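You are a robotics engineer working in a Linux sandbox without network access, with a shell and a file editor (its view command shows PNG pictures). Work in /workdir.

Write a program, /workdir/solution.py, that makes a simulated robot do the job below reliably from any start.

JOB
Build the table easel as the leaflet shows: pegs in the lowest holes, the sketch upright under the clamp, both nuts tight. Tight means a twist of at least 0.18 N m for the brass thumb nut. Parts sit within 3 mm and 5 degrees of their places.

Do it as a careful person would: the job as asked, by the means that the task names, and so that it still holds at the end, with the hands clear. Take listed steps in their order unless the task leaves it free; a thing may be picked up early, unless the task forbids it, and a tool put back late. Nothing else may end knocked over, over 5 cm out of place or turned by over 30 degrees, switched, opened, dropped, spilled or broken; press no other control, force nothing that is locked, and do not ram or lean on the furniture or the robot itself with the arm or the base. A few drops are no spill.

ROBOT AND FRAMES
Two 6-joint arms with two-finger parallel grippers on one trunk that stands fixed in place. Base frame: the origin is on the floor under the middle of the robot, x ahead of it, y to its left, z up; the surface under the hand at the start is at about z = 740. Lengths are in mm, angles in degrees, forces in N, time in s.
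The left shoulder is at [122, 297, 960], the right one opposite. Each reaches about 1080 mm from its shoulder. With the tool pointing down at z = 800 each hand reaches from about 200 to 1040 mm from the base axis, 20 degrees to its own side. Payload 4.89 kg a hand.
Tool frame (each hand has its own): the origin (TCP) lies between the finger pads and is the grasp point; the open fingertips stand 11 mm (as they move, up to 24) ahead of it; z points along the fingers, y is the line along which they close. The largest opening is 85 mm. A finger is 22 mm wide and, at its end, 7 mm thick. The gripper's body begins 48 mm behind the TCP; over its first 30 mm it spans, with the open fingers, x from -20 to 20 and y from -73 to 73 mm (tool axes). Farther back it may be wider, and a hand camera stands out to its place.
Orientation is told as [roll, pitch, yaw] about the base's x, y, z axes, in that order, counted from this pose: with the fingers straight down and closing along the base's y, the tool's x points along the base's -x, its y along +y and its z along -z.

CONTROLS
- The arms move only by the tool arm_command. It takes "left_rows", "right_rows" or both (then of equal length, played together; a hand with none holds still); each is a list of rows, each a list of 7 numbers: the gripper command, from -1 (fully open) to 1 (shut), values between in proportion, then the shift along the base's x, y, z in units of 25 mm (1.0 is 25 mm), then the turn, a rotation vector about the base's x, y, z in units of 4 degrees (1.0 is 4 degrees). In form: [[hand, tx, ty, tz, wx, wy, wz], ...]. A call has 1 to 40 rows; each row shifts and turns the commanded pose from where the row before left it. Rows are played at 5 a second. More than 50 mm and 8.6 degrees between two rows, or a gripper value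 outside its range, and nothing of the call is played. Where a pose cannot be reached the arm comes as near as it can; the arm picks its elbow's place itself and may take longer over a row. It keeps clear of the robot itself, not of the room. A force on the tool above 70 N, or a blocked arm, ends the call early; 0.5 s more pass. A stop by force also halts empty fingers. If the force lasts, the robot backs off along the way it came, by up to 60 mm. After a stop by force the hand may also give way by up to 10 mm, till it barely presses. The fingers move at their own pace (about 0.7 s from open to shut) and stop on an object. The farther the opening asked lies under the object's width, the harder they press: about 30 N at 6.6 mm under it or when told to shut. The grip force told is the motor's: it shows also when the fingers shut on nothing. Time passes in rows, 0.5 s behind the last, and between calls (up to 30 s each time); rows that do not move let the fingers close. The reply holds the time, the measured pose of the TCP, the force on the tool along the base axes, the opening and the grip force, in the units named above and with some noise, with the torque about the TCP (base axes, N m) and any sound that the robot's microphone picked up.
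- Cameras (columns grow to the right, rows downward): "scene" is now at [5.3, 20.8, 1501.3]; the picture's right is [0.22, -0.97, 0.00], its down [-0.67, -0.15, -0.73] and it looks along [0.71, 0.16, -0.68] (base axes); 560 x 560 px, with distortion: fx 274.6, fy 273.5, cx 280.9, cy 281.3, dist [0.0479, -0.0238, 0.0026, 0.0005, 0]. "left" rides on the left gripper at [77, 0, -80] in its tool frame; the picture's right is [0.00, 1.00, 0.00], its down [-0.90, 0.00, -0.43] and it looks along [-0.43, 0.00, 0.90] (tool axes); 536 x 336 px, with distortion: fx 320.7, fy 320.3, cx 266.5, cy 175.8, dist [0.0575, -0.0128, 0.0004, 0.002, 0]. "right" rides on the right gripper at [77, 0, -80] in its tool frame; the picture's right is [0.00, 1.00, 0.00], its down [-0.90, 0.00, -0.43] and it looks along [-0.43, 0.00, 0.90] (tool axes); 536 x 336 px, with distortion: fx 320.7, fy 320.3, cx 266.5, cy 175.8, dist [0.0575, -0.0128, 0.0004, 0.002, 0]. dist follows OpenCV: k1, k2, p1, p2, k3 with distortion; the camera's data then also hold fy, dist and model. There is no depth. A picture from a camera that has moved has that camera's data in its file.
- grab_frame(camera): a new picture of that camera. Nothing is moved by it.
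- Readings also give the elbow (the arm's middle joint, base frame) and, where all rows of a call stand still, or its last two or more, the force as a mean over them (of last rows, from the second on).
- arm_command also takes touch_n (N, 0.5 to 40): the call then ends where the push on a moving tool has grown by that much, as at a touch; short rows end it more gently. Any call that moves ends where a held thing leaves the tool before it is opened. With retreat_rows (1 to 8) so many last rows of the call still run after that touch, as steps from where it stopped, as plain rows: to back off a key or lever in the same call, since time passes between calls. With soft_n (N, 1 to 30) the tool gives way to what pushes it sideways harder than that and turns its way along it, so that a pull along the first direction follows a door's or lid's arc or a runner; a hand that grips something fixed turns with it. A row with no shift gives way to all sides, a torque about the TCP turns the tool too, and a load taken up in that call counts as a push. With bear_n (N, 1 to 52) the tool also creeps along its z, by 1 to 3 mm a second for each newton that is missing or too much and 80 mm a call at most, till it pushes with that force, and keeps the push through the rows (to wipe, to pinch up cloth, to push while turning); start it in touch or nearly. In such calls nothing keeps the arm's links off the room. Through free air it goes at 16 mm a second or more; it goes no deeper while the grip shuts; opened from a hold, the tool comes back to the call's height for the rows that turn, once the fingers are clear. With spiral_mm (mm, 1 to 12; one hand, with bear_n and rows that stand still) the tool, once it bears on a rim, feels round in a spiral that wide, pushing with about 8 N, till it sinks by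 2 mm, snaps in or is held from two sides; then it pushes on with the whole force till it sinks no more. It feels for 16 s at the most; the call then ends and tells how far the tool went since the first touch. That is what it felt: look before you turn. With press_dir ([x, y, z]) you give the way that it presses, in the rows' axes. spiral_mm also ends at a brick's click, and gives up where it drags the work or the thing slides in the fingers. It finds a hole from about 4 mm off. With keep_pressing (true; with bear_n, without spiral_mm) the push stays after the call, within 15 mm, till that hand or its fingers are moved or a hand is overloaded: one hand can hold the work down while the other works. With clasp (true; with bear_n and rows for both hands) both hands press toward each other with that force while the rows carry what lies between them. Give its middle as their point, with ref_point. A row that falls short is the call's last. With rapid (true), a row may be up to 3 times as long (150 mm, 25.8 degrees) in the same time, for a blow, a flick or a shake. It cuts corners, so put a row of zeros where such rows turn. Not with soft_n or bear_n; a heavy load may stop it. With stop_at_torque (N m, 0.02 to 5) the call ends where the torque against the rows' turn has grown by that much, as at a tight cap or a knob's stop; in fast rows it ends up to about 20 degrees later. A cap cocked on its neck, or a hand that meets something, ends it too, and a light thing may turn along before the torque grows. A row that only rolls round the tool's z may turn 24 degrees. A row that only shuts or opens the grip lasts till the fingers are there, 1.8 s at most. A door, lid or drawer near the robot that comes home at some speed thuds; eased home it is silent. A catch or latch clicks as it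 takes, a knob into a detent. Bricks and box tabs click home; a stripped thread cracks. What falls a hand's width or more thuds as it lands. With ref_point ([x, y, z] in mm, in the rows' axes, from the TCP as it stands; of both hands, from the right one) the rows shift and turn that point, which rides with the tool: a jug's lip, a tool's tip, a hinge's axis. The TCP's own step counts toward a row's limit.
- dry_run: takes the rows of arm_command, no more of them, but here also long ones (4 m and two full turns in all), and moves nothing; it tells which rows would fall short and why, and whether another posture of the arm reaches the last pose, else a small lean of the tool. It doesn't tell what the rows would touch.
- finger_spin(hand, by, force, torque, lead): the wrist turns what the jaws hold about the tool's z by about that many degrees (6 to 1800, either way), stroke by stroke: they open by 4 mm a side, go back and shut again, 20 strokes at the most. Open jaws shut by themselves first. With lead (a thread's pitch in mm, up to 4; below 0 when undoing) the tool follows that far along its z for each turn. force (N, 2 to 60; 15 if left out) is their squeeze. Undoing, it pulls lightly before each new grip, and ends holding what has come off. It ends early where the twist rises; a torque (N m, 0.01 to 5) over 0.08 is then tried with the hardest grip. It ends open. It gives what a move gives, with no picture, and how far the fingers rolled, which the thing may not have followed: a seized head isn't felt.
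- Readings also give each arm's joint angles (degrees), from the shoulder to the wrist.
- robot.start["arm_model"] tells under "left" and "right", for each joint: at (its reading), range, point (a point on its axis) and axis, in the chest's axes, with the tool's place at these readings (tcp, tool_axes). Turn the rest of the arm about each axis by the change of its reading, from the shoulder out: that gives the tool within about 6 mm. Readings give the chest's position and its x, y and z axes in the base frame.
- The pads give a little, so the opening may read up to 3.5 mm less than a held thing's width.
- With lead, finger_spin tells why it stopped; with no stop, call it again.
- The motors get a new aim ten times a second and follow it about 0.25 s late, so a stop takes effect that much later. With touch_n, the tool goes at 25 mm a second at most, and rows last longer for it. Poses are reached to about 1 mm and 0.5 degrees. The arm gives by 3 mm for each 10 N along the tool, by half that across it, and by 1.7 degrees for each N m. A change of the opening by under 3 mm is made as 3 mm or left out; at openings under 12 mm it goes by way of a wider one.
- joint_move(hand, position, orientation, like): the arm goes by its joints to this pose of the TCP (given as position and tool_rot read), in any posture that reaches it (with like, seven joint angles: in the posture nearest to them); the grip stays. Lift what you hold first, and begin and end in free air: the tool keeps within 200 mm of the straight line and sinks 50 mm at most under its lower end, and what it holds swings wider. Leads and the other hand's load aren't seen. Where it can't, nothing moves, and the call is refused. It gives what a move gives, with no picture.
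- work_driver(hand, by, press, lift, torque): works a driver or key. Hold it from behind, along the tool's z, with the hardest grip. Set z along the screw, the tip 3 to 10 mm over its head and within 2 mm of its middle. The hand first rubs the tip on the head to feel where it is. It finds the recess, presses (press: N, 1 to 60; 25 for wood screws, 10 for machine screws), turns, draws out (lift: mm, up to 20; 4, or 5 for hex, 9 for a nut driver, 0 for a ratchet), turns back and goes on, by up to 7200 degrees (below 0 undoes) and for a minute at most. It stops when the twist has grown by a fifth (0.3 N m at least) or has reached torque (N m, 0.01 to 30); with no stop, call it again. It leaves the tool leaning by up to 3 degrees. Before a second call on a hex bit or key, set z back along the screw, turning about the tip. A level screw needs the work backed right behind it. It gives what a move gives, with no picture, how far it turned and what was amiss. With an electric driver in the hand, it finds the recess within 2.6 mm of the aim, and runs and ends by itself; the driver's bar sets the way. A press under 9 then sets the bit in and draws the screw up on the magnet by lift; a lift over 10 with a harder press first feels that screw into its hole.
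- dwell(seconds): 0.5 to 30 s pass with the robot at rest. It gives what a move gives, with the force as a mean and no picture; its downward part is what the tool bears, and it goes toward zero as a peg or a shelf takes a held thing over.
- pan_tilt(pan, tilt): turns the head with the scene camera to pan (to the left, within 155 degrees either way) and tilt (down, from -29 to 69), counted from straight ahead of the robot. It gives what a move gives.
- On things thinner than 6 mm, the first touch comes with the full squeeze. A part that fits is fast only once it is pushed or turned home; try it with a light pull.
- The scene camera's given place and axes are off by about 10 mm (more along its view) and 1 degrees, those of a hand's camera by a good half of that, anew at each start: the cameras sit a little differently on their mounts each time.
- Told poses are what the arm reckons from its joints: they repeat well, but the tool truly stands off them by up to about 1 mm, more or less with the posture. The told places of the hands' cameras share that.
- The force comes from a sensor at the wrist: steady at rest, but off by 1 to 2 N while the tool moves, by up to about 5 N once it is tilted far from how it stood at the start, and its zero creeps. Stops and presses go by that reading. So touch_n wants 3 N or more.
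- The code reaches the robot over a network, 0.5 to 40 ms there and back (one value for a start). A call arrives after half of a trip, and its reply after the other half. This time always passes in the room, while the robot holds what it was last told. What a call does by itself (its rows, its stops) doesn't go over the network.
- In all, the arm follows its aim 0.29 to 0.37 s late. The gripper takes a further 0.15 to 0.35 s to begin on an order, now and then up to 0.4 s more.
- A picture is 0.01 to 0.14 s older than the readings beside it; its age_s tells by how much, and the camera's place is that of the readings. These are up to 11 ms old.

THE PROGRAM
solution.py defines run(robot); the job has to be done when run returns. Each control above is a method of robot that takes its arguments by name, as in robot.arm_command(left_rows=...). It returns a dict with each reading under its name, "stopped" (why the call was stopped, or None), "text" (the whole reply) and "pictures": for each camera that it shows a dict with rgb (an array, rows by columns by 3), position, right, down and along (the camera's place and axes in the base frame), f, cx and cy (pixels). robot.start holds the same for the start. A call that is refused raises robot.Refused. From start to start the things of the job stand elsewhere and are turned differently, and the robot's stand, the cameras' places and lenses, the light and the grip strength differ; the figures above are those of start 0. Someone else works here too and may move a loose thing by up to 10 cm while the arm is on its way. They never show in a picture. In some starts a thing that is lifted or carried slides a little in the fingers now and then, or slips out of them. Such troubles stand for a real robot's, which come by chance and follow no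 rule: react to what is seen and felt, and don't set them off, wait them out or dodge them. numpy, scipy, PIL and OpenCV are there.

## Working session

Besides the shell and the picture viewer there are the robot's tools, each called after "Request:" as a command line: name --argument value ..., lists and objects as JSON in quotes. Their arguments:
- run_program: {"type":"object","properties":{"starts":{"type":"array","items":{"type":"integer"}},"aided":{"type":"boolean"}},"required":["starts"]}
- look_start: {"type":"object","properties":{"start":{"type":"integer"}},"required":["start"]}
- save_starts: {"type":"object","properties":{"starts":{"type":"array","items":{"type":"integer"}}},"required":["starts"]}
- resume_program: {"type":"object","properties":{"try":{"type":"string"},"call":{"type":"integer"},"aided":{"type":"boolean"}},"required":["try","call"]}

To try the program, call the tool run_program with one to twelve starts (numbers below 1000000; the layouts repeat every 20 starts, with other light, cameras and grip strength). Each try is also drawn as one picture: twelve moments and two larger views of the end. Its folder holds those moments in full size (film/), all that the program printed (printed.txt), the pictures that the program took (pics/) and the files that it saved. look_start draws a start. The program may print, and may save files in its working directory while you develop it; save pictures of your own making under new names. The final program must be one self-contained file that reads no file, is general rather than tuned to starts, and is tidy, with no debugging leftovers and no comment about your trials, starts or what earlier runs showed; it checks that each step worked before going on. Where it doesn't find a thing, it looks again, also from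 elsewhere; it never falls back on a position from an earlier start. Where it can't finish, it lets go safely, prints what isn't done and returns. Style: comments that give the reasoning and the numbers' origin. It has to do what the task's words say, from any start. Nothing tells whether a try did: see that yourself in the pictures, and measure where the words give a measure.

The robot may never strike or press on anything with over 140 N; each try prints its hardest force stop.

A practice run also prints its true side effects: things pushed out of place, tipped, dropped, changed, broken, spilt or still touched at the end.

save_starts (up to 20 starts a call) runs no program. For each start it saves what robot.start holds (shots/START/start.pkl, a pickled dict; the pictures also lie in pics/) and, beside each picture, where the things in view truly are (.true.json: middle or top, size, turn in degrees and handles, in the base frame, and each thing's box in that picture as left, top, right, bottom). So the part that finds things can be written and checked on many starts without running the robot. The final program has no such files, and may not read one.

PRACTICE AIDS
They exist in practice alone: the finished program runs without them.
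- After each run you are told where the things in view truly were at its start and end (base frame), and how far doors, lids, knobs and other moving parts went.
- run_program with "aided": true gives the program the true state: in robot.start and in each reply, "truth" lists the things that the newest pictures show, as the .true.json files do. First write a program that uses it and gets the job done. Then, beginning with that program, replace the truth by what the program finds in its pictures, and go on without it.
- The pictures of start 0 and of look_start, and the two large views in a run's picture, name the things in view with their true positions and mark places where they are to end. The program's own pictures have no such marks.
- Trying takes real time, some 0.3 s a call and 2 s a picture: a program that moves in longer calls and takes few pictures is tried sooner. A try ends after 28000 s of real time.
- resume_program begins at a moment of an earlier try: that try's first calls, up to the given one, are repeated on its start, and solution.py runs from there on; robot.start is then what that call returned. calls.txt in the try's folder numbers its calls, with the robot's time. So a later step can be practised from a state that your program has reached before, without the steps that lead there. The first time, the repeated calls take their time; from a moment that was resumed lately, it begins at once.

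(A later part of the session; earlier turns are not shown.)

```bash
cd /workdir/dev; cat mont.py; cat endcheck.py | head -30; ls ../runs/084_start242 ../runs/084_start242/film; ls ../runs/084_start242/pics | wc -l; sed -n 1,3p ../runs/084_start242/calls.txt; cat ../runs/084_start242/printed.txt
```

```text
import sys,cv2,numpy as np
def mont(files,out,cols=3,scale=1.0,flip=True,crop=None,gain=1.0):
    ims=[]
    for f in files:
        im=cv2.imread(f) if isinstance(f,str) else f
        if flip: im=im[::-1,::-1]
        if crop: im=im[crop[1]:crop[3],crop[0]:crop[2]]
        im=cv2.resize(np.ascontiguousarray(im),None,fx=scale,fy=scale,interpolation=cv2.INTER_CUBIC if scale>=1 else cv2.INTER_AREA)
        im=np.clip(im*gain,0,255).astype(np.uint8)
        if isinstance(f,str): cv2.putText(im,f.split('/')[-1][:-4],(4,14),0,.5,(0,255,255),1)
        ims.append(im)
    H=max(i.shape[0] for i in ims);W=max(i.shape[1] for i in ims)
    ims=[cv2.copyMakeBorder(i,0,H-i.shape[0],0,W-i.shape[1],0) for i in ims]
    while len(ims)%cols: ims.append(np.zeros_like(ims[0]))
    cv2.imwrite(out,np.vstack([np.hstack(ims[i:i+cols]) for i in range(0,len(ims),cols)]))
# true end poses (typed from the run's reply) in the base's frame
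import sys,numpy as np
def rel(s,rows):
    (bx,by,yaw)=rows['base']; a=np.radians(yaw); ex=np.array([np.cos(a),np.sin(a)]); ey=np.array([-np.sin(a),np.cos(a)])
    out=[]
    for k,v in rows.items():
        if k=='base': continue
        d=np.array(v[:2])-[bx,by]; out.append('%s(%.1f,%.1f)'%(k,d@ex,d@ey))
    print(s,' '.join(out))
D={200:((659,113,-103),(688,106),(694,106),(714,101),(727,97),(592,44)),
201:((671,-2,-92),(700,-4),(705,-4),(725,-5),(740,-6),(617,-82)),
202:((616,-50,-90),(645,-50),(650,-49),(671,-50),(686,-51),(565,-132)),
203:((596,1,-90),(626,0),(631,1),(652,1),(666,1),(546,-82)),
204:((665,100,-90),(694,100),(700,100),(720,100),(734,99),(615,17)),
205:((586,129,-81),(615,134),(621,135),(641,138),(655,141),(550,40)),
206:((617,1,-90),(646,1),(652,-1),(672,1),(686,1),(568,-82)),
207:((605,-50,-90),(634,-50),(639,-49),(659,-50),(673,-50),(556,-132)),
208:((635,-51,-90),(664,-51),(669,-50),(689,-51),(703,-52),(586,-134)),
209:((617,121,-70.4),(644,131),(650,131),(669,139),(682,144),(597,27)),
210:((596,81,-90),(625,80),(631,82),(651,81),(665,81),(546,-1)),
211:((564,111,-90),(594,111),(599,111),(620,111),(634,111),(514,29))}
for s,v in D.items(): rel(s,dict(zip(('base','ledge','canvas','clamp','rail','cup'),v)))
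../runs/084_start242:
calls.txt
film
film.png
pics
printed.txt
solution.py

../runs/084_start242/film:
00_0s.png
01_56s.png
02_98s.png
03_145s.png
04_207s.png
05_290s.png
06_364s.png
07_505s.png
08_697s.png
09_911s.png
10_1102s.png
11_1265s.png
256
1 2.3 s arm_command
2 4.9 s arm_command
3 6.6 s arm_command
While fitting the washer: the washer sticks 8 mm short of its place.
The easel is built.
```

View /workdir/runs/084_start242/film.png

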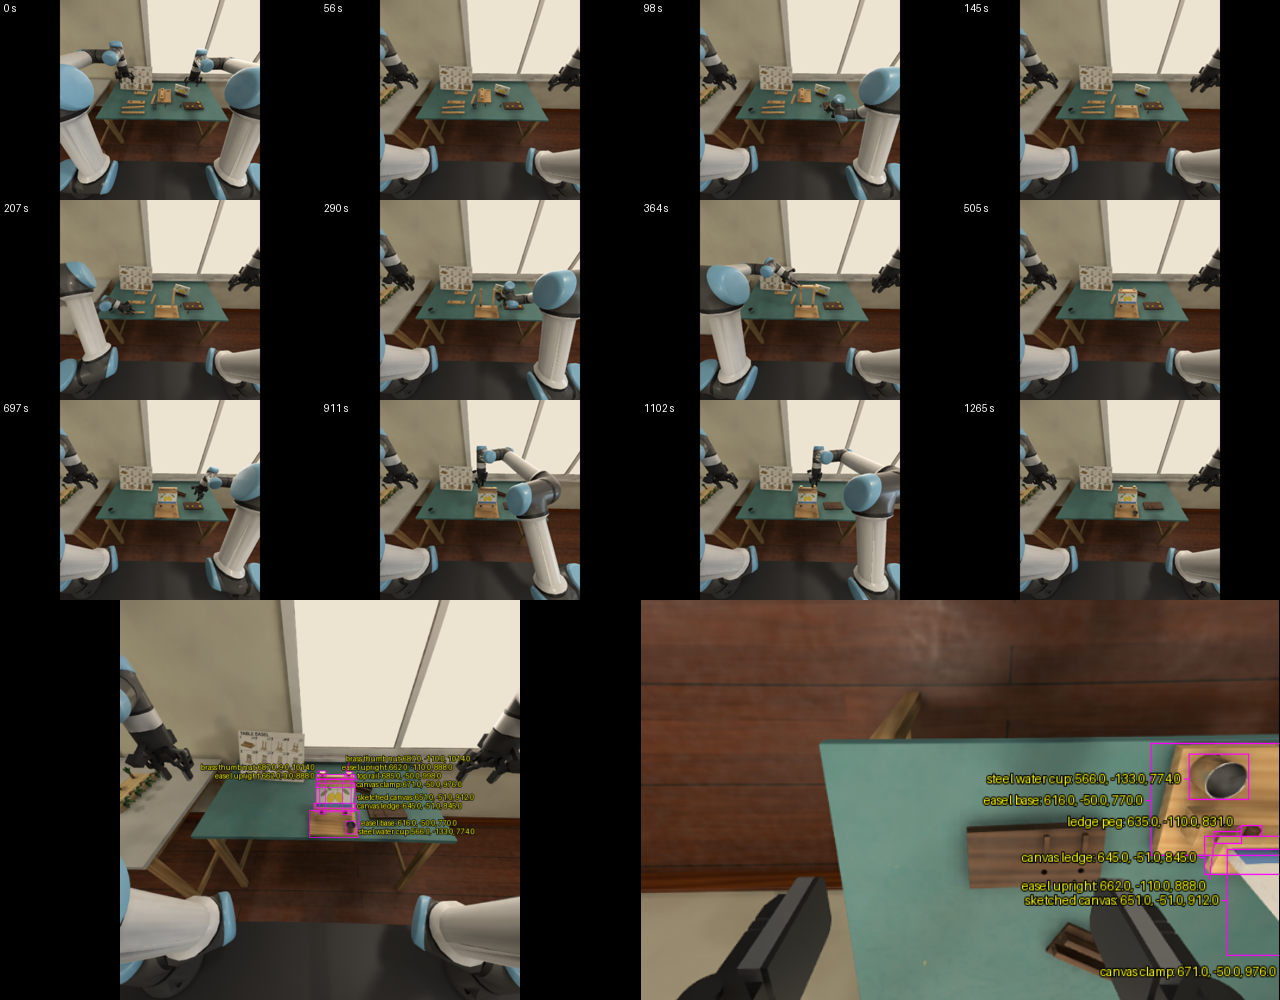

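```bash
cd /workdir/runs; for s in 242 244 245 243; do echo == $s; awk '$4=="finger_spin"{exit} {if($4!=p){if(p)printf "%s-%s:%s×%d ",f,t,substr(p,1,1),n; p=$4;n=0;f=$1"@"$2} n++; t=$2}' 084_start$s/calls.txt | tr ' ' '\n' | grep ":a×" | awk -F× '$2>5' | tr '\n' ' ' ; echo; done; ls 084_start242/pics | tail -60 | tr '\n' ' '
```

```text
== 242
92@182.9-197.5:a×15 117@215.7-230.5:a×15 146@258.4-274.1:a×13 176@315.9-330.0:a×15 202@358.8-389.3:a×27 238@411.2-423.6:a×13 272@463.1-482.4:a×20 314@528.0-543.7:a×16 343@570.5-633.4:a×61 467@739.8-757.9:a×19 500@783.4-803.3:a×21 
== 244
80@165.6-180.4:a×15 105@198.9-215.0:a×16 135@243.3-258.0:a×16 178@327.1-340.9:a×15 204@370.1-399.7:a×26 239@422.4-435.8:a×14 270@472.5-493.6:a×22 320@541.5-557.2:a×16 351@588.2-648.5:a×55 471@767.3-787.1:a×20 506@813.4-832.3:a×20 
== 245
80@152.4-165.5:a×14 104@184.2-198.8:a×16 134@228.5-242.4:a×16 167@281.7-294.7:a×15 193@327.4-356.0:a×25 227@378.2-390.9:a×14 260@425.6-445.7:a×22 302@480.8-495.7:a×16 333@527.0-587.6:a×58 455@700.5-718.5:a×20 490@744.1-761.6:a×19 
== 243
70@129.2-144.2:a×15 95@162.4-177.3:a×15 124@209.8-224.7:a×16 157@271.2-287.5:a×14 182@320.2-350.4:a×26 217@372.4-387.0:a×15 243@403.8-419.4:a×14 278@458.3-478.8:a×21 319@512.7-528.6:a×16 350@555.1-573.6:a×19 383@600.5-619.9:a×20 
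501_right.json 501_right.png 506_right.json 506_right.png 508_right.json 508_right.png 511_right.json 511_right.png 513_right.json 513_right.png 533_right.json 533_right.png 535_right.json 535_right.png 541_right.json 541_right.png 543_right.json 543_right.png 545_right.json 545_right.png 547_right.json 547_right.png 569_right.json 569_right.png 571_right.json 571_right.png 577_right.json 577_right.png 579_right.json 579_right.png 581_right.json 581_right.png 604_right.json 604_right.png 606_right.json 606_right.png 611_right.json 611_right.png 613_right.json 613_right.png 615_right.json 615_right.png 639_right.json 639_right.png 642_left.json 642_left.png 647_left.json 647_left.png 663_left.json 663_left.png 666_right.json 666_right.png 668_right.json 668_right.png 670_right.json 670_right.png 672_right.json 672_right.png 674_right.json 674_right.png 
```

```bash
cd /workdir/dev; cat > z_wash.py <<'E'
def run(robot):
    job=Job(robot); DEV['W']=job
    a=min(job.arms,key=lambda a:abs(a.width-21)); a.opening=0
    def truth(): return {t['name']+str(i):(t['centre'],t['tilt'],t['yaw']) for i,t in enumerate(robot.grab_frame(camera=a.side).get('truth',[])) if any(w in t['name'] for w in('washer','rail'))}
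    yaw=[t['yaw'] for t in robot.grab_frame(camera='scene')['truth'] if 'base' in t['name']][0]
    up=(rz(yaw)@EASEL)[:3,2]
    grip=max(grips('washer'),key=lambda g:(a.pose@inv(g.tool))[:3,2]@up)
    t=Thing('washer',shift()); job.things.append(t); a.load=t; a.gripped=t.held=inv(grip.tool); a.hold=Hold(0,a,grip,43,shift(),shift())
    goal=a.pose@t.held@shift(0,0,-20)
    log(a.side,a.width,'grip cost',grip.cost,goal[:3,3],goal[:3,2],truth())
    press=job.press
    def p(*x):
        r=press(*x); log('   T',truth()); return r
    job.press=p
    try: job.insert(a,goal,FITTINGS['washer'])
    except Trouble as e: log(e)
    log(truth())
E
python3 build.py z_wash.py; sed -n 338,346p ../runs/084_start242/calls.txt;  sed -n 328,335p ../runs/084_start245/calls.txt; awk '$1>=343&&$1<=404{printf "%s ",$2}' ../runs/084_start242/calls.txt; grep -n "def settle" -A14 p5_arm.py
```

```text
2515 lines
338 564.4 s grab_frame
339 566.6 s arm_command
340 566.6 s grab_frame
341 568.7 s arm_command
342 568.7 s grab_frame
343 570.5 s arm_command
344 571.8 s arm_command
345 572.8 s arm_command
346 573.9 s arm_command
328 520.8 s grab_frame
329 523.1 s arm_command
330 523.1 s grab_frame
331 525.2 s arm_command
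332 525.2 s grab_frame
333 527.0 s arm_command
334 528.2 s arm_command
335 529.0 s arm_command
570.5 571.8 572.8 573.9 574.9 575.8 576.6 577.4 578.4 579.5 580.5 581.6 582.6 583.5 584.3 585.2 586.2 587.3 588.3 589.4 590.2 591.0 591.9 592.9 594.0 595.0 596.1 596.9 597.8 598.6 599.5 600.5 601.6 602.6 603.7 604.5 605.4 606.2 607.3 608.3 609.4 610.4 611.3 612.1 613.0 614.0 615.0 616.1 617.1 618.0 618.8 619.7 620.7 621.8 622.8 623.9 624.7 625.6 626.4 627.7 633.4 633.4 199:    def settle(self, T):
200-        """Go to T and take out the millimetre by which the arm stops off its aim."""
201-        aim = T
202-        for _ in range(4):
203-            stopped = self.line(aim, 5, rest=1)
204-            miss = T[:3, 3] - self.pose[:3, 3]
205-            if stopped or not 0.3 < np.linalg.norm(miss) < 3:
206-                break
207-            aim = moved(aim, miss)
208-        return stopped
209-
210-    def back_out(self):
211-        if self.way_out is not None:
212-            self.line(self.way_out, 12)
213-            self.way_out = None
```

Request:
resume_program --try "084_start242" --call 343 --aided true

```text
start 242: the program ran to its end; ended at 627 s after 69 calls; force stops 0; side effects: ez washer0 is still touched; picture: runs/085_start242/film.png
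truly, at the start (base frame, mm): easel base middle [864.0, -30.0, 770.0], turned -2.0 degrees; canvas ledge middle [744.0, 293.0, 749.0], turned -91.0 degrees; sketched canvas middle [898.0, -240.0, 811.0], turned -118.0 degrees; canvas clamp middle [908.0, 265.0, 749.0], turned -95.0 degrees; top rail middle [805.0, 100.0, 746.0], turned 169.0 degrees; steel water cup middle [670.0, 77.0, 765.0], turned 1.0 degrees; easel upright middle [594.0, 305.0, 748.0], turned 0.0 degrees; ledge peg middle [685.0, -205.0, 764.0], turned -137.0 degrees; brass washer middle [677.0, -278.0, 769.0], turned -87.0 degrees; easel upright middle [665.0, 318.0, 748.0], turned 6.0 degrees; ledge peg middle [690.0, -41.0, 764.0], turned -59.0 degrees; brass washer middle [679.0, -333.0, 769.0], turned -87.0 degrees; brass thumb nut middle [679.0, -408.0, 767.0], turned -87.0 degrees; brass thumb nut middle [735.0, -405.0, 767.0], turned -87.0 degrees; small parts block middle [704.0, -346.0, 754.0], turned -87.0 degrees; canvas holder middle [898.0, -240.0, 755.0], turned -118.0 degrees
truly, at the end (base frame, mm): easel base middle [615.0, -50.0, 770.0], turned -90.0 degrees; canvas ledge middle [645.0, -51.0, 845.0], turned -90.0 degrees; sketched canvas middle [651.0, -51.0, 912.0], turned -90.0 degrees; canvas clamp middle [671.0, -51.0, 976.0], turned -90.0 degrees; top rail middle [684.0, -52.0, 998.0], turned -90.0 degrees; steel water cup middle [600.0, 510.0, 765.0], turned 45.0 degrees; easel upright middle [662.0, 9.0, 888.0], turned -90.0 degrees; brass washer middle [688.0, 5.0, 1017.0], turned 23.0 degrees; easel upright middle [662.0, -111.0, 888.0], turned -90.0 degrees; ledge peg middle [635.0, 9.0, 831.0], turned -167.0 degrees; canvas holder middle [900.0, -241.0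, 755.0], turned -118.0 degrees
```

```bash
cd /workdir/dev; cut -c1-190 ../runs/085_start242/log.txt | grep -v "stopped" | sed 's/brass //g' | head -70
```

```text
 570.5 right 19.40 grip cost 0 [683.49   7.56 999.97] [0.18 0.03 0.98] {'top rail4': ([684.0, -52.0, 999.0], 11, -90.0), 'washer7': ([689.0, 8.0, 1026.0], 11, 23.0)}
 575.0      [ 0.15  0.36 13.21 -0.03  0.1   0.  ] [0. 0. 0.] [0. 0. 0.] 19.40
 575.9      [-0.24  0.34 10.59  0.   -0.   -0.  ] [ 0.15 -0.17  0.01] [0.02 0.03 0.  ] 19.40
 576.7      [ 0.23  0.21  8.83  0.   -0.   -0.  ] [-0.08 -0.45  0.46] [ 0.08 -0.    0.  ] 19.40
 577.5      [-0.46  0.18  8.49  0.15 -0.17  0.02] [-0.34 -0.28  5.93] [ 0.05 -0.08 -0.01] 19.40
 577.5    T {'top rail4': ([683.0, -52.0, 999.0], 11, -90.0), 'washer7': ([682.0, 8.0, 1016.0], 11, 23.0)}
 578.4   tip 8.49
 582.6      [ 0.37 -0.36 11.49  0.   -0.   -0.  ] [0. 0. 0.] [0. 0. 0.] 19.40
 583.5      [ 0.01 -0.58  8.76  0.   -0.   -0.  ] [0.14 0.21 1.16] [-0.05  0.03  0.04] 19.40
 584.3      [ 0.13 -0.51  8.78  0.12 -0.07  0.02] [0.04 0.23 6.03] [-0.03  0.01  0.03] 19.40
 584.3    T {'top rail4': ([684.0, -52.0, 999.0], 11, -90.0), 'washer7': ([686.0, 7.0, 1015.0], 11, 23.0)}
 584.3   landed 8.78 6.99
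 584.3   stuck 0 0 8.78
 589.4      [ 0.11 -0.44 11.79  0.   -0.   -0.  ] [0. 0. 0.] [0. 0. 0.] 19.40
 590.3      [-0.35 -0.59  9.46  0.   -0.   -0.  ] [0.12 0.02 0.43] [-0.03 -0.01  0.  ] 19.40
 591.1      [-0.53 -0.48  8.81  0.12 -0.07  0.02] [ 0.27 -0.49  4.69] [0.08 0.01 0.  ] 19.40
 591.1    T {'top rail4': ([684.0, -52.0, 999.0], 11, -90.0), 'washer7': ([686.0, 5.0, 1016.0], 11, 23.0)}
 591.1   landed 8.81 6.99
 591.1   stuck 1.90 0.00 8.81
 596.2      [-0.34 -1.14 10.65 -0.03  0.1   0.  ] [0. 0. 0.] [0. 0. 0.] 19.40
 597.0      [-0.05 -1.11  8.77  0.   -0.   -0.  ] [-0.32  0.43 -0.02] [-0.06 -0.08  0.02] 19.40
 597.9      [-0.44 -1.05  8.19  0.12 -0.07  0.02] [-0.31  0.21  4.03] [ 0.   -0.05  0.02] 19.40
 597.9    T {'top rail4': ([684.0, -52.0, 999.0], 11, -90.0), 'washer7': ([686.0, 9.0, 1015.0], 11, 23.0)}
 597.9   landed 8.19 6.99
 597.9   stuck -1.90 0.00 8.19
 603.0      [ 0.39  0.97 10.74  0.   -0.   -0.  ] [0. 0. 0.] [0. 0. 0.] 19.40
 603.8      [-0.01  0.82  8.63  0.   -0.   -0.  ] [-0.3   0.37  2.12] [-0.05 -0.02  0.  ] 19.40
 604.6      [-0.14  0.72  8.59  0.12 -0.07  0.02] [0.1  0.33 6.66] [-0.04 -0.01 -0.01] 19.40
 604.6    T {'top rail4': ([684.0, -52.0, 998.0], 11, -90.0), 'washer7': ([685.0, 8.0, 1016.0], 11, 23.0)}
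 604.6   landed 8.59 6.99
 604.6   stuck 0.95 1.65 8.59
 609.7      [-0.08  0.29 11.8   0.   -0.   -0.  ] [0. 0. 0.] [0. 0. 0.] 19.40
 610.6      [-0.84 -0.03  8.9  -0.03  0.1   0.  ] [0.17 0.04 0.13] [-0.01  0.03  0.01] 19.40
 611.4      [-0.56  0.31  8.26  0.09  0.03  0.02] [-0.36 -0.12  4.2 ] [0.04 0.02 0.01] 19.40
 611.4    T {'top rail4': ([684.0, -52.0, 998.0], 11, -90.0), 'washer7': ([687.0, 9.0, 1015.0], 11, 23.0)}
 611.4   landed 8.26 6.99
 611.4   stuck -0.95 -1.65 8.26
 616.5      [ 0.06  0.25 11.11 -0.03  0.1   0.  ] [0. 0. 0.] [0. 0. 0.] 19.40
 617.4      [ 0.42  0.31  8.83  0.   -0.   -0.  ] [-0.03 -0.43  0.17] [ 0.1  -0.01 -0.01] 19.40
 618.2      [-0.05  0.33  8.74  0.12 -0.07  0.02] [ 0.15 -0.6   3.85] [ 0.11 -0.01 -0.  ] 19.40
 618.2    T {'top rail4': ([684.0, -52.0, 998.0], 11, -90.0), 'washer7': ([685.0, 9.0, 1016.0], 11, 23.0)}
 618.2   landed 8.74 6.99
 618.2   stuck -0.95 1.65 8.74
 623.3      [ 0.33  0.29 11.81  0.   -0.   -0.  ] [0. 0. 0.] [0. 0. 0.] 19.40
 624.1      [-0.6   0.22  9.41 -0.03  0.1   0.  ] [ 0.06 -0.08 -0.2 ] [0.01 0.   0.  ] 19.40
 625.0      [ 0.15  0.55  8.54  0.   -0.   -0.  ] [0.35 0.02 2.51] [0.01 0.06 0.01] 19.40
 625.8      [ 0.06 -0.47  8.64  0.15 -0.17  0.02] [-0.01  0.05  8.14] [ 0.02  0.03 -0.  ] 19.40
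 625.8    T {'top rail4': ([684.0, -52.0, 998.0], 11, -90.0), 'washer7': ([688.0, 6.0, 1015.0], 11, 23.0)}
 625.8   landed 8.64 6.99
 625.8   stuck 0.95 -1.65 8.64
 626.7 the washer sticks 9 mm short of its place
 626.7 {'top rail4': ([684.0, -52.0, 998.0], 11, -90.0), 'washer7': ([688.0, 5.0, 1017.0], 11, 23.0)}
```

```bash
cd /workdir/dev; grep -h -A8 "take washer" ../runs/0[4-7]*/log.txt | grep "shut" | awk '{print $(NF-4),$(NF-3),$(NF-5)}' | head -30 | tr '\n' ';'; echo; sed -n 326,343p ../runs/084_start242/calls.txt; ls ../runs/084_start242/pics | grep png | sed -n 58,80p | tr '\n' ' '; python3 - <<'E'
import json,glob
for f in sorted(glob.glob('/workdir/runs/084_start242/pics/*.json'))[55:115]:
    d=json.load(open(f)); print(f[-14:-5],[round(x) for x in d['position']],d.get('time_s',''),end=' | ')
print(d.keys())
E
```

```text
20.00 32.00 -0.17];19.60 31.80 -0.07];19.60 32.70 0.16];19.20 32.70 0.16];19.80 20.60 -0.34];19.80 20.30 0.06];19.60 27.50 -0.33];20.00 27.50 -0.15];19.50 44.40 0.05];19.50 44.90 0.05];30.30 [ 19.90;31.20 [ 19.90;30.70 [ 19.60;20.00 30.50 0.33];26.80 [ 19.30;27.00 [ 20.00;19.10 44.20 0.21];44.00 [ 20.20;32.10 [0.33 19.50;19.20 32.60 -0.01];37.30 [0.63 20.00;37.70 [0.36 19.50;19.60 36.60 0.03];36.60 [ 19.60;20.00 29.70 0.24];20.70 30.40 -0.23];22.70 [ 19.50;20.10 22.40 0.15];19.50 29.40 0.13];19.50 30.30 0.14];
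326 539.8 s arm_command
327 540.6 s arm_command
328 542.3 s arm_command
329 543.7 s arm_command
330 543.8 s grab_frame
331 548.9 s arm_command
332 551.9 s arm_command
333 552.0 s grab_frame
334 555.0 s arm_command
335 556.9 s arm_command
336 558.5 s arm_command
337 564.4 s arm_command
338 564.4 s grab_frame
339 566.6 s arm_command
340 566.6 s grab_frame
341 568.7 s arm_command
342 568.7 s grab_frame
343 570.5 s arm_command
298_right.png 301_left.png 307_left.png 309_left.png 331_left.png 334_right.png 336_right.png 338_right.png 340_right.png 342_right.png 346_left.png 351_left.png 353_left.png 371_left.png 374_right.png 380_right.png 382_right.png 384_right.png 448_right.png 454_left.png 456_left.png 458_left.png 460_left.png 294_right [418, -52, 1073]  | 296_right [502, 95, 1208]  | 298_right [649, 54, 1300]  | /301_left [914, 340, 898]  | /307_left [646, 26, 1154]  | /309_left [646, -44, 1154]  | /331_left [692, 25, 1113]  | 334_right [478, -52, 1274]  | 336_right [562, -291, 1124]  | 338_right [420, -51, 1072]  | 340_right [503, 96, 1207]  | 342_right [651, 55, 1300]  | /346_left [729, 115, 899]  | /351_left [671, -128, 1148]  | /353_left [670, -58, 1149]  | /371_left [708, -128, 1138]  | 374_right [601, -262, 924]  | 380_right [710, -70, 1140]  | 382_right [672, -47, 1131]  | 384_right [708, -46, 1126]  | 448_right [603, -264, 907]  | /454_left [510, 491, 1280]  | /456_left [679, 470, 1239]  | /458_left [729, 509, 1190]  | /460_left [630, 160, 1229]  | /462_left [490, 140, 1259]  | /465_left [570, 111, 1189]  | 468_right [510, -492, 1280]  | 470_right [680, -472, 1240]  | 472_right [729, -511, 1191]  | 474_right [630, -162, 1231]  | 476_right [490, -142, 1260]  | 478_right [570, -113, 1190]  | 480_right [577, -335, 986]  | 482_right [627, -478, 895]  | 484_right [540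, -335, 865]  | 486_right [590, -247, 945]  | 489_right [679, -272, 1001]  | 491_right [574, -281, 986]  | 493_right [623, -424, 895]  | 495_right [537, -281, 864]  | 497_right [586, -192, 945]  | 499_right [675, -217, 1001]  | 501_right [601, -337, 925]  | 506_right [710, -70, 1141]  | 508_right [674, -44, 1134]  | 511_right [745, -44, 1121]  | 513_right [710, -46, 1128]  | 533_right [711, -67, 1138]  | 535_right [602, -298, 924]  | 541_right [712, -189, 1139]  | 543_right [674, -166, 1135]  | 545_right [744, -165, 1122]  | 547_right [709, -167, 1129]  | 569_right [710, -188, 1139]  | 571_right [676, -333, 922]  | 577_right [749, -60, 1141]  | 579_right [715, -50, 1131]  | 581_right [755, -25, 1124]  | 604_right [650, 50, 1153]  | dict_keys(['position', 'right', 'down', 'along', 'f', 'cx', 'cy', 'fy', 'dist', 'model', 'age_s'])
```

```bash
cd /workdir/dev; python3 - <<'E'
from mont import mont
d='/workdir/runs/084_start242/pics/%d_right.png'
mont([d%n for n in (374,380,384,501,506,513)],'/tmp/m.png',3,0.9,flip=False)
E
```

```text
(no output)
```

View /tmp/m.png

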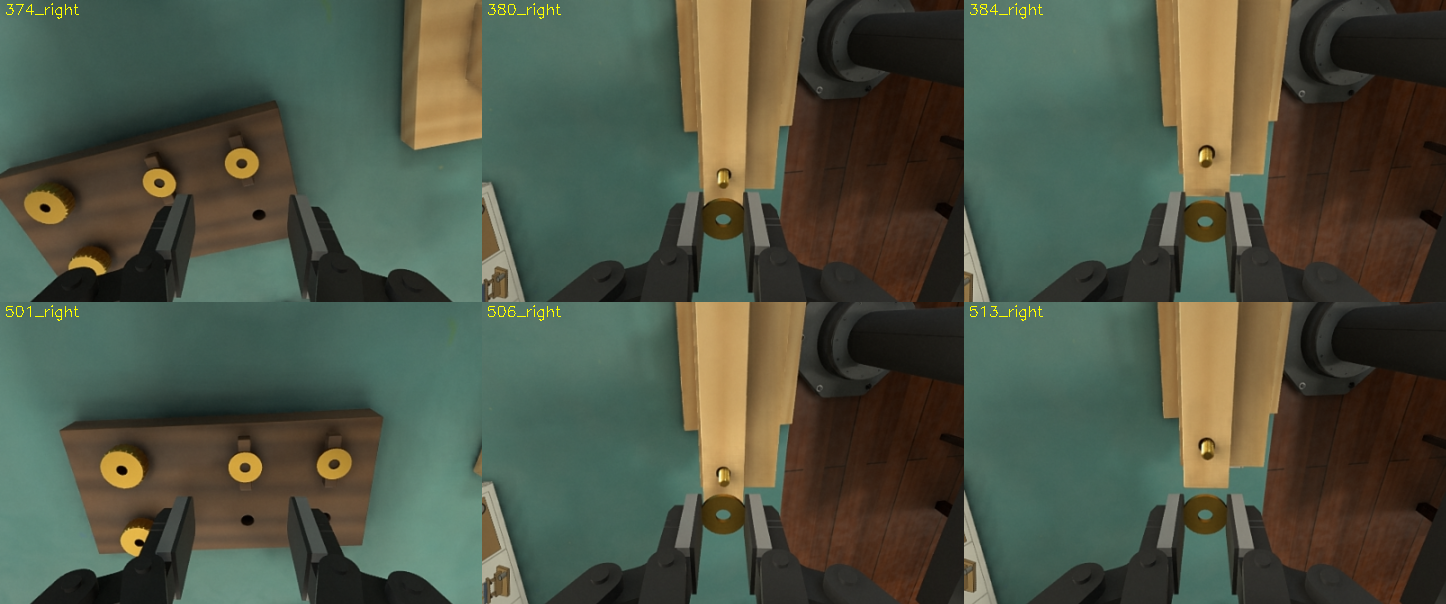

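```bash
cd /workdir/dev; python3 - <<'E'
import json,glob
from mont import mont
fs=[]
for s in (244,245):
    L=sorted(glob.glob(f'/workdir/runs/084_start{s}/pics/*.png')); N=[int(f.split('/')[-1][:3]) for f in L]
    i=max(range(len(N)-1),key=lambda i:N[i+1]-N[i]); print(s,N[i-4:i+2])
    P=[json.load(open(f[:-3]+'json'))['position'] for f in L]
    import numpy as np
    j=min(range(i+2,i+40),key=lambda j:np.linalg.norm(np.subtract(P[j],P[i-2])))
    fs+=[L[i-2],L[i],L[j]]
mont(fs,'/tmp/m.png',3,0.9,flip=False)
E
```

```text
244 [379, 385, 387, 389, 392, 449]
245 [361, 367, 370, 372, 374, 435]
```

View /tmp/m.png

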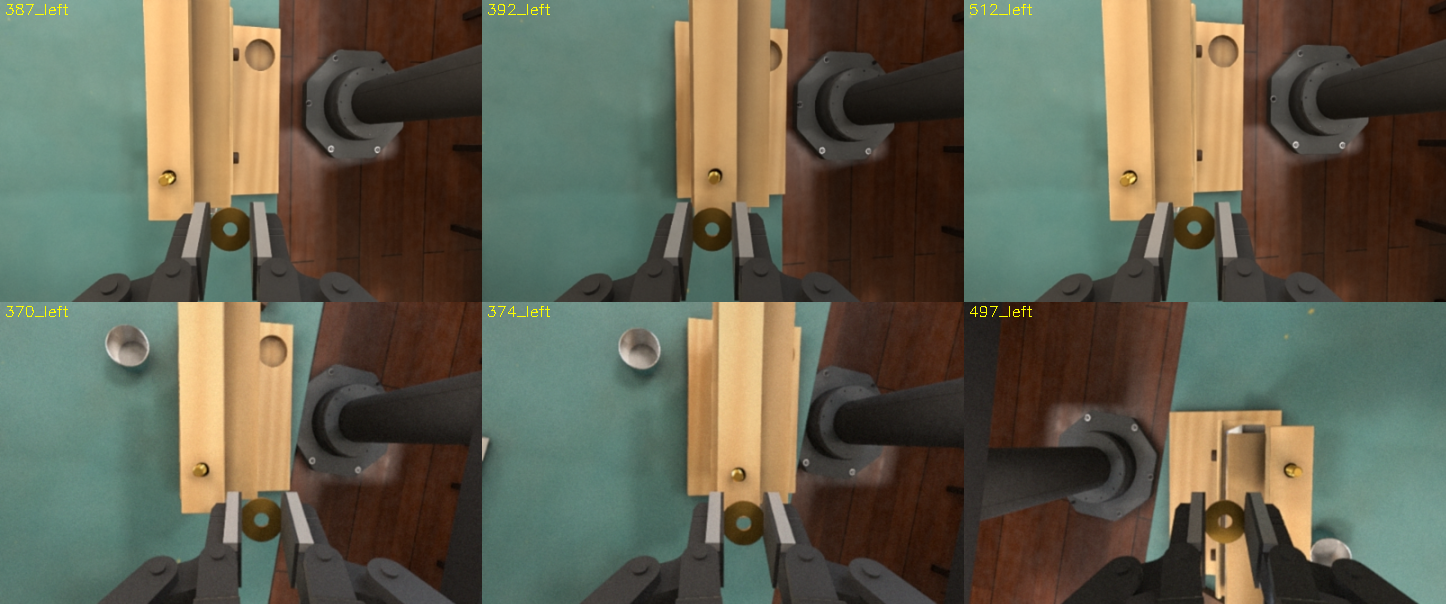

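Request:
resume_program --try "084_start244" --call 351 --aided true

```text
start 244: the program ran to its end; ended at 639 s after 64 calls; force stops 0; side effects: ez washer0 is still touched; picture: runs/086_start244/film.png
truly, at the start (base frame, mm): easel base middle [846.0, 64.0, 770.0], turned -88.0 degrees; canvas ledge middle [810.0, 353.0, 749.0], turned -107.0 degrees; sketched canvas middle [860.0, -167.0, 811.0], turned -92.0 degrees; canvas clamp middle [907.0, 445.0, 749.0], turned 89.0 degrees; top rail middle [965.0, 323.0, 746.0], turned 90.0 degrees; steel water cup middle [645.0, 161.0, 765.0], turned -95.0 degrees; easel upright middle [635.0, 396.0, 748.0], turned 5.0 degrees; ledge peg middle [1038.0, 72.0, 764.0], turned -67.0 degrees; brass washer middle [700.0, -121.0, 769.0], turned -92.0 degrees; easel upright middle [708.0, 421.0, 748.0], turned 4.0 degrees; ledge peg middle [619.0, -163.0, 764.0], turned 67.0 degrees; brass washer middle [698.0, -176.0, 769.0], turned -92.0 degrees; brass thumb nut middle [691.0, -250.0, 767.0], turned -92.0 degrees; brass thumb nut middle [747.0, -252.0, 767.0], turned -92.0 degrees; small parts block middle [721.0, -191.0, 754.0], turned -92.0 degrees
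truly, at the end (base frame, mm): easel base middle [665.0, 102.0, 770.0], turned -90.0 degrees; canvas ledge middle [695.0, 102.0, 845.0], turned -90.0 degrees; sketched canvas middle [700.0, 102.0, 912.0], turned -90.0 degrees; canvas clamp middle [720.0, 102.0, 976.0], turned -90.0 degrees; top rail middle [733.0, 101.0, 999.0], turned -90.0 degrees; steel water cup middle [660.0, -360.0, 765.0], turned -95.0 degrees; easel upright middle [712.0, 42.0, 888.0], turned -90.0 degrees; brass washer middle [735.0, 158.0, 1017.0], turned 155.0 degrees; easel upright middle [712.0, 162.0, 888.0], turned -90.0 degrees; brass washer middle [698.0, -176.0, 769.0], turned -92.0 degrees; brass thumb nut middle [691.0, -250.0, 767.0], turned -92.0 degrees; brass thumb nut middle [747.0, -252.0, 767.0], turned -92.0 degrees
```

Request:
resume_program --try "084_start245" --call 333 --aided true

```text
start 245: the program ran to its end; ended at 579 s after 68 calls; force stops 0; side effects: ez washer0 is still touched; picture: runs/087_start245/film.png
truly, at the start (base frame, mm): easel base middle [932.0, 49.0, 770.0], turned -175.0 degrees; canvas ledge middle [689.0, 314.0, 749.0], turned -86.0 degrees; sketched canvas middle [866.0, -171.0, 811.0], turned -80.0 degrees; canvas clamp middle [839.0, 271.0, 749.0], turned -84.0 degrees; top rail middle [858.0, 476.0, 746.0], turned -99.0 degrees; steel water cup middle [735.0, 87.0, 765.0], turned 91.0 degrees; easel upright middle [583.0, 435.0, 748.0], turned -1.0 degrees; ledge peg middle [561.0, -305.0, 764.0], turned 68.0 degrees; brass washer middle [588.0, -53.0, 769.0], turned -105.0 degrees; easel upright middle [627.0, 383.0, 748.0], turned 1.0 degrees; ledge peg middle [698.0, -190.0, 764.0], turned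 -15.0 degrees; brass washer middle [574.0, -106.0, 769.0], turned -105.0 degrees; brass thumb nut middle [551.0, -177.0, 767.0], turned -105.0 degrees; brass thumb nut middle [605.0, -192.0, 767.0], turned -105.0 degrees; small parts block middle [593.0, -126.0, 754.0], turned -105.0 degrees
truly, at the end (base frame, mm): easel base middle [586.0, 130.0, 770.0], turned -80.0 degrees; canvas ledge middle [615.0, 135.0, 846.0], turned -80.0 degrees; sketched canvas middle [621.0, 135.0, 912.0], turned -80.0 degrees; canvas clamp middle [640.0, 139.0, 976.0], turned -80.0 degrees; top rail middle [653.0, 142.0, 999.0], turned 100.0 degrees; steel water cup middle [735.0, 87.0, 765.0], turned 91.0 degrees; easel upright middle [642.0, 79.0, 888.0], turned -80.0 degrees; brass washer middle [646.0, 197.0, 1018.0], turned 167.0 degrees; easel upright middle [621.0, 197.0, 888.0], turned -80.0 degrees; brass washer middle [574.0, -106.0, 769.0], turned -105.0 degrees; brass thumb nut middle [551.0, -177.0, 767.0], turned -105.0 degrees; brass thumb nut middle [605.0, -192.0, 767.0], turned -105.0 degrees; small parts block middle [593.0, -126.0, 754.0], turned -105.0 degrees
```

```bash
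cd /workdir/dev; for r in 086_start244 087_start245; do echo == $r; cut -c1-190 ../runs/$r/log.txt | grep -v "stopped\|stuck" | sed 's/brass //g' | awk 'NR<13 || /T \{|landed|tip/' | head -40; done
```

```text
== 086_start244
 588.2 left 19.60 grip cost 2 [ 731.98  156.84 1007.06] [ 0.18 -0.    0.98] {'top rail4': ([733.0, 101.0, 999.0], 11, -90.0), 'washer8': ([736.0, 158.0, 1028.0], 10, 155.0), 'was
 592.6      [-0.36 -0.2  12.9   0.   -0.    0.  ] [0. 0. 0.] [0. 0. 0.] 19.60
 593.5      [ 0.05 -0.2  10.73  0.   -0.    0.  ] [-0.15 -0.04  0.28] [ 0.03 -0.01  0.03] 19.60
 594.3      [-0.03 -0.53  7.76  0.   -0.    0.  ] [ 0.22 -0.04  0.55] [0.04 0.03 0.03] 19.60
 595.2      [ 0.51 -0.18  7.55  0.07 -0.17 -0.02] [-0.24 -0.16  4.83] [ 0.08 -0.06  0.05] 19.60
 595.2    T {'top rail4': ([732.0, 101.0, 999.0], 11, -90.0), 'washer8': ([729.0, 158.0, 1016.0], 10, 155.0), 'washer11': ([698.0, -176.0, 769.0], 0, -92.0)}
 596.0   tip 7.55
 598.1      [ 0.28 -0.05 10.29  0.   -0.    0.  ] [0. 0. 0.] [0. 0. 0.] 19.60
 599.0      [ 0.1  -0.51  7.49  0.   -0.    0.  ] [ 0.11 -0.59  0.81] [ 0.09  0.06 -0.01] 19.60
 599.8      [ 0.38 -0.23  7.44  0.02 -0.09  0.04] [-0.05 -0.52  4.34] [0.09 0.04 0.  ] 19.60
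 599.8    T {'top rail4': ([733.0, 101.0, 999.0], 11, -90.0), 'washer8': ([734.0, 158.0, 1016.0], 10, 155.0), 'washer11': ([698.0, -176.0, 769.0], 0, -92.0)}
 599.8   landed 7.44 6.05
 606.6    T {'top rail4': ([733.0, 101.0, 999.0], 11, -90.0), 'washer8': ([733.0, 155.0, 1016.0], 10, 155.0), 'washer11': ([698.0, -176.0, 769.0], 0, -92.0)}
 606.6   landed 7.21 6.05
 613.3    T {'top rail4': ([733.0, 101.0, 999.0], 11, -90.0), 'washer8': ([734.0, 160.0, 1016.0], 10, 155.0), 'washer11': ([698.0, -176.0, 769.0], 0, -92.0)}
 613.3   landed 7.46 6.05
 620.0    T {'top rail4': ([733.0, 101.0, 999.0], 11, -90.0), 'washer8': ([732.0, 156.0, 1016.0], 10, 155.0), 'washer11': ([698.0, -176.0, 769.0], 0, -92.0)}
 620.0   landed 7.40 6.05
 626.8    T {'top rail4': ([733.0, 101.0, 999.0], 11, -90.0), 'washer8': ([736.0, 159.0, 1015.0], 10, 155.0), 'washer11': ([698.0, -176.0, 769.0], 0, -92.0)}
 626.8   landed 7.29 6.05
 633.5    T {'top rail4': ([734.0, 101.0, 999.0], 11, -90.0), 'washer8': ([732.0, 159.0, 1016.0], 10, 155.0), 'washer11': ([698.0, -176.0, 769.0], 0, -92.0)}
 633.5   landed 7.51 6.05
 638.2    T {'top rail4': ([734.0, 101.0, 998.0], 11, -90.0), 'washer8': ([735.0, 158.0, 1016.0], 10, 155.0), 'washer11': ([698.0, -176.0, 769.0], 0, -92.0)}
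 638.2   landed 7.37 6.05
== 087_start245
 527.0 left 19.20 grip cost 2 [ 642.72  195.53 1003.6 ] [0.19 0.02 0.98] {'top rail4': ([652.0, 141.0, 999.0], 11, 100.0), 'washer8': ([647.0, 197.0, 1028.0], 11, 168.0), 'washer
 531.3      [-0.12 -0.22 13.45 -0.09  0.    0.04] [0. 0. 0.] [0. 0. 0.] 19.20
 532.1      [-0.32  0.16 11.55 -0.09  0.    0.04] [ 0.1  -0.48  0.81] [ 0.05 -0.01 -0.02] 19.20
 532.9      [-0.05 -0.31  8.69 -0.   -0.    0.  ] [ 0.27 -0.17  0.44] [ 0.02  0.03 -0.01] 19.20
 533.7      [-0.04  0.12  7.57 -0.19  0.    0.07] [ 0.55 -0.46  3.95] [ 0.04  0.08 -0.01] 19.20
 533.7    T {'top rail4': ([652.0, 141.0, 999.0], 11, 100.0), 'washer8': ([641.0, 196.0, 1016.0], 11, 168.0), 'washer11': ([574.0, -106.0, 769.0], 0, -105.0)}
 534.5   tip 7.57
 537.5      [-0.03  0.08 10.26 -0.25 -0.41  0.09] [0. 0. 0.] [0. 0. 0.] 19.20
 538.2      [-0.37 -0.31  8.51 -0.25 -0.41  0.09] [ 0.46 -0.24  0.24] [0.02 0.06 0.01] 19.20
 539.0      [ 0.02  0.03  7.61 -0.34 -0.41  0.13] [ 0.35 -0.4   4.56] [0.05 0.03 0.01] 19.20
 539.0    T {'top rail4': ([652.0, 141.0, 999.0], 11, 100.0), 'washer8': ([645.0, 197.0, 1015.0], 11, 168.0), 'washer11': ([574.0, -106.0, 769.0], 0, -105.0)}
 539.0   landed 7.61 6.07
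 544.4    T {'top rail4': ([653.0, 141.0, 999.0], 11, 100.0), 'washer8': ([645.0, 195.0, 1015.0], 11, 168.0), 'washer11': ([574.0, -106.0, 769.0], 0, -105.0)}
 544.4   landed 7.36 6.07
 550.8    T {'top rail4': ([653.0, 141.0, 999.0], 11, 100.0), 'washer8': ([645.0, 198.0, 1015.0], 11, 168.0), 'washer11': ([574.0, -106.0, 769.0], 0, -105.0)}
 550.8   landed 7.61 6.07
 558.0    T {'top rail4': ([652.0, 142.0, 999.0], 11, 100.0), 'washer8': ([643.0, 196.0, 1016.0], 11, 167.0), 'washer11': ([574.0, -106.0, 769.0], 0, -105.0)}
 558.0   landed 7.59 6.07
 564.3    T {'top rail4': ([653.0, 142.0, 999.0], 11, 100.0), 'washer8': ([646.0, 198.0, 1015.0], 11, 167.0), 'washer11': ([574.0, -106.0, 769.0], 0, -105.0)}
 564.3   landed 7.56 6.07
 571.5    T {'top rail4': ([653.0, 142.0, 999.0], 11, 100.0), 'washer8': ([643.0, 197.0, 1016.0], 10, 167.0), 'washer11': ([574.0, -106.0, 769.0], 0, -105.0)}
 571.5   landed 7.39 6.07
 577.9    T {'top rail4': ([653.0, 142.0, 999.0], 11, 100.0), 'washer8': ([646.0, 196.0, 1015.0], 11, 167.0), 'washer11': ([574.0, -106.0, 769.0], 0, -105.0)}
 577.9   landed 7.60 6.07
```

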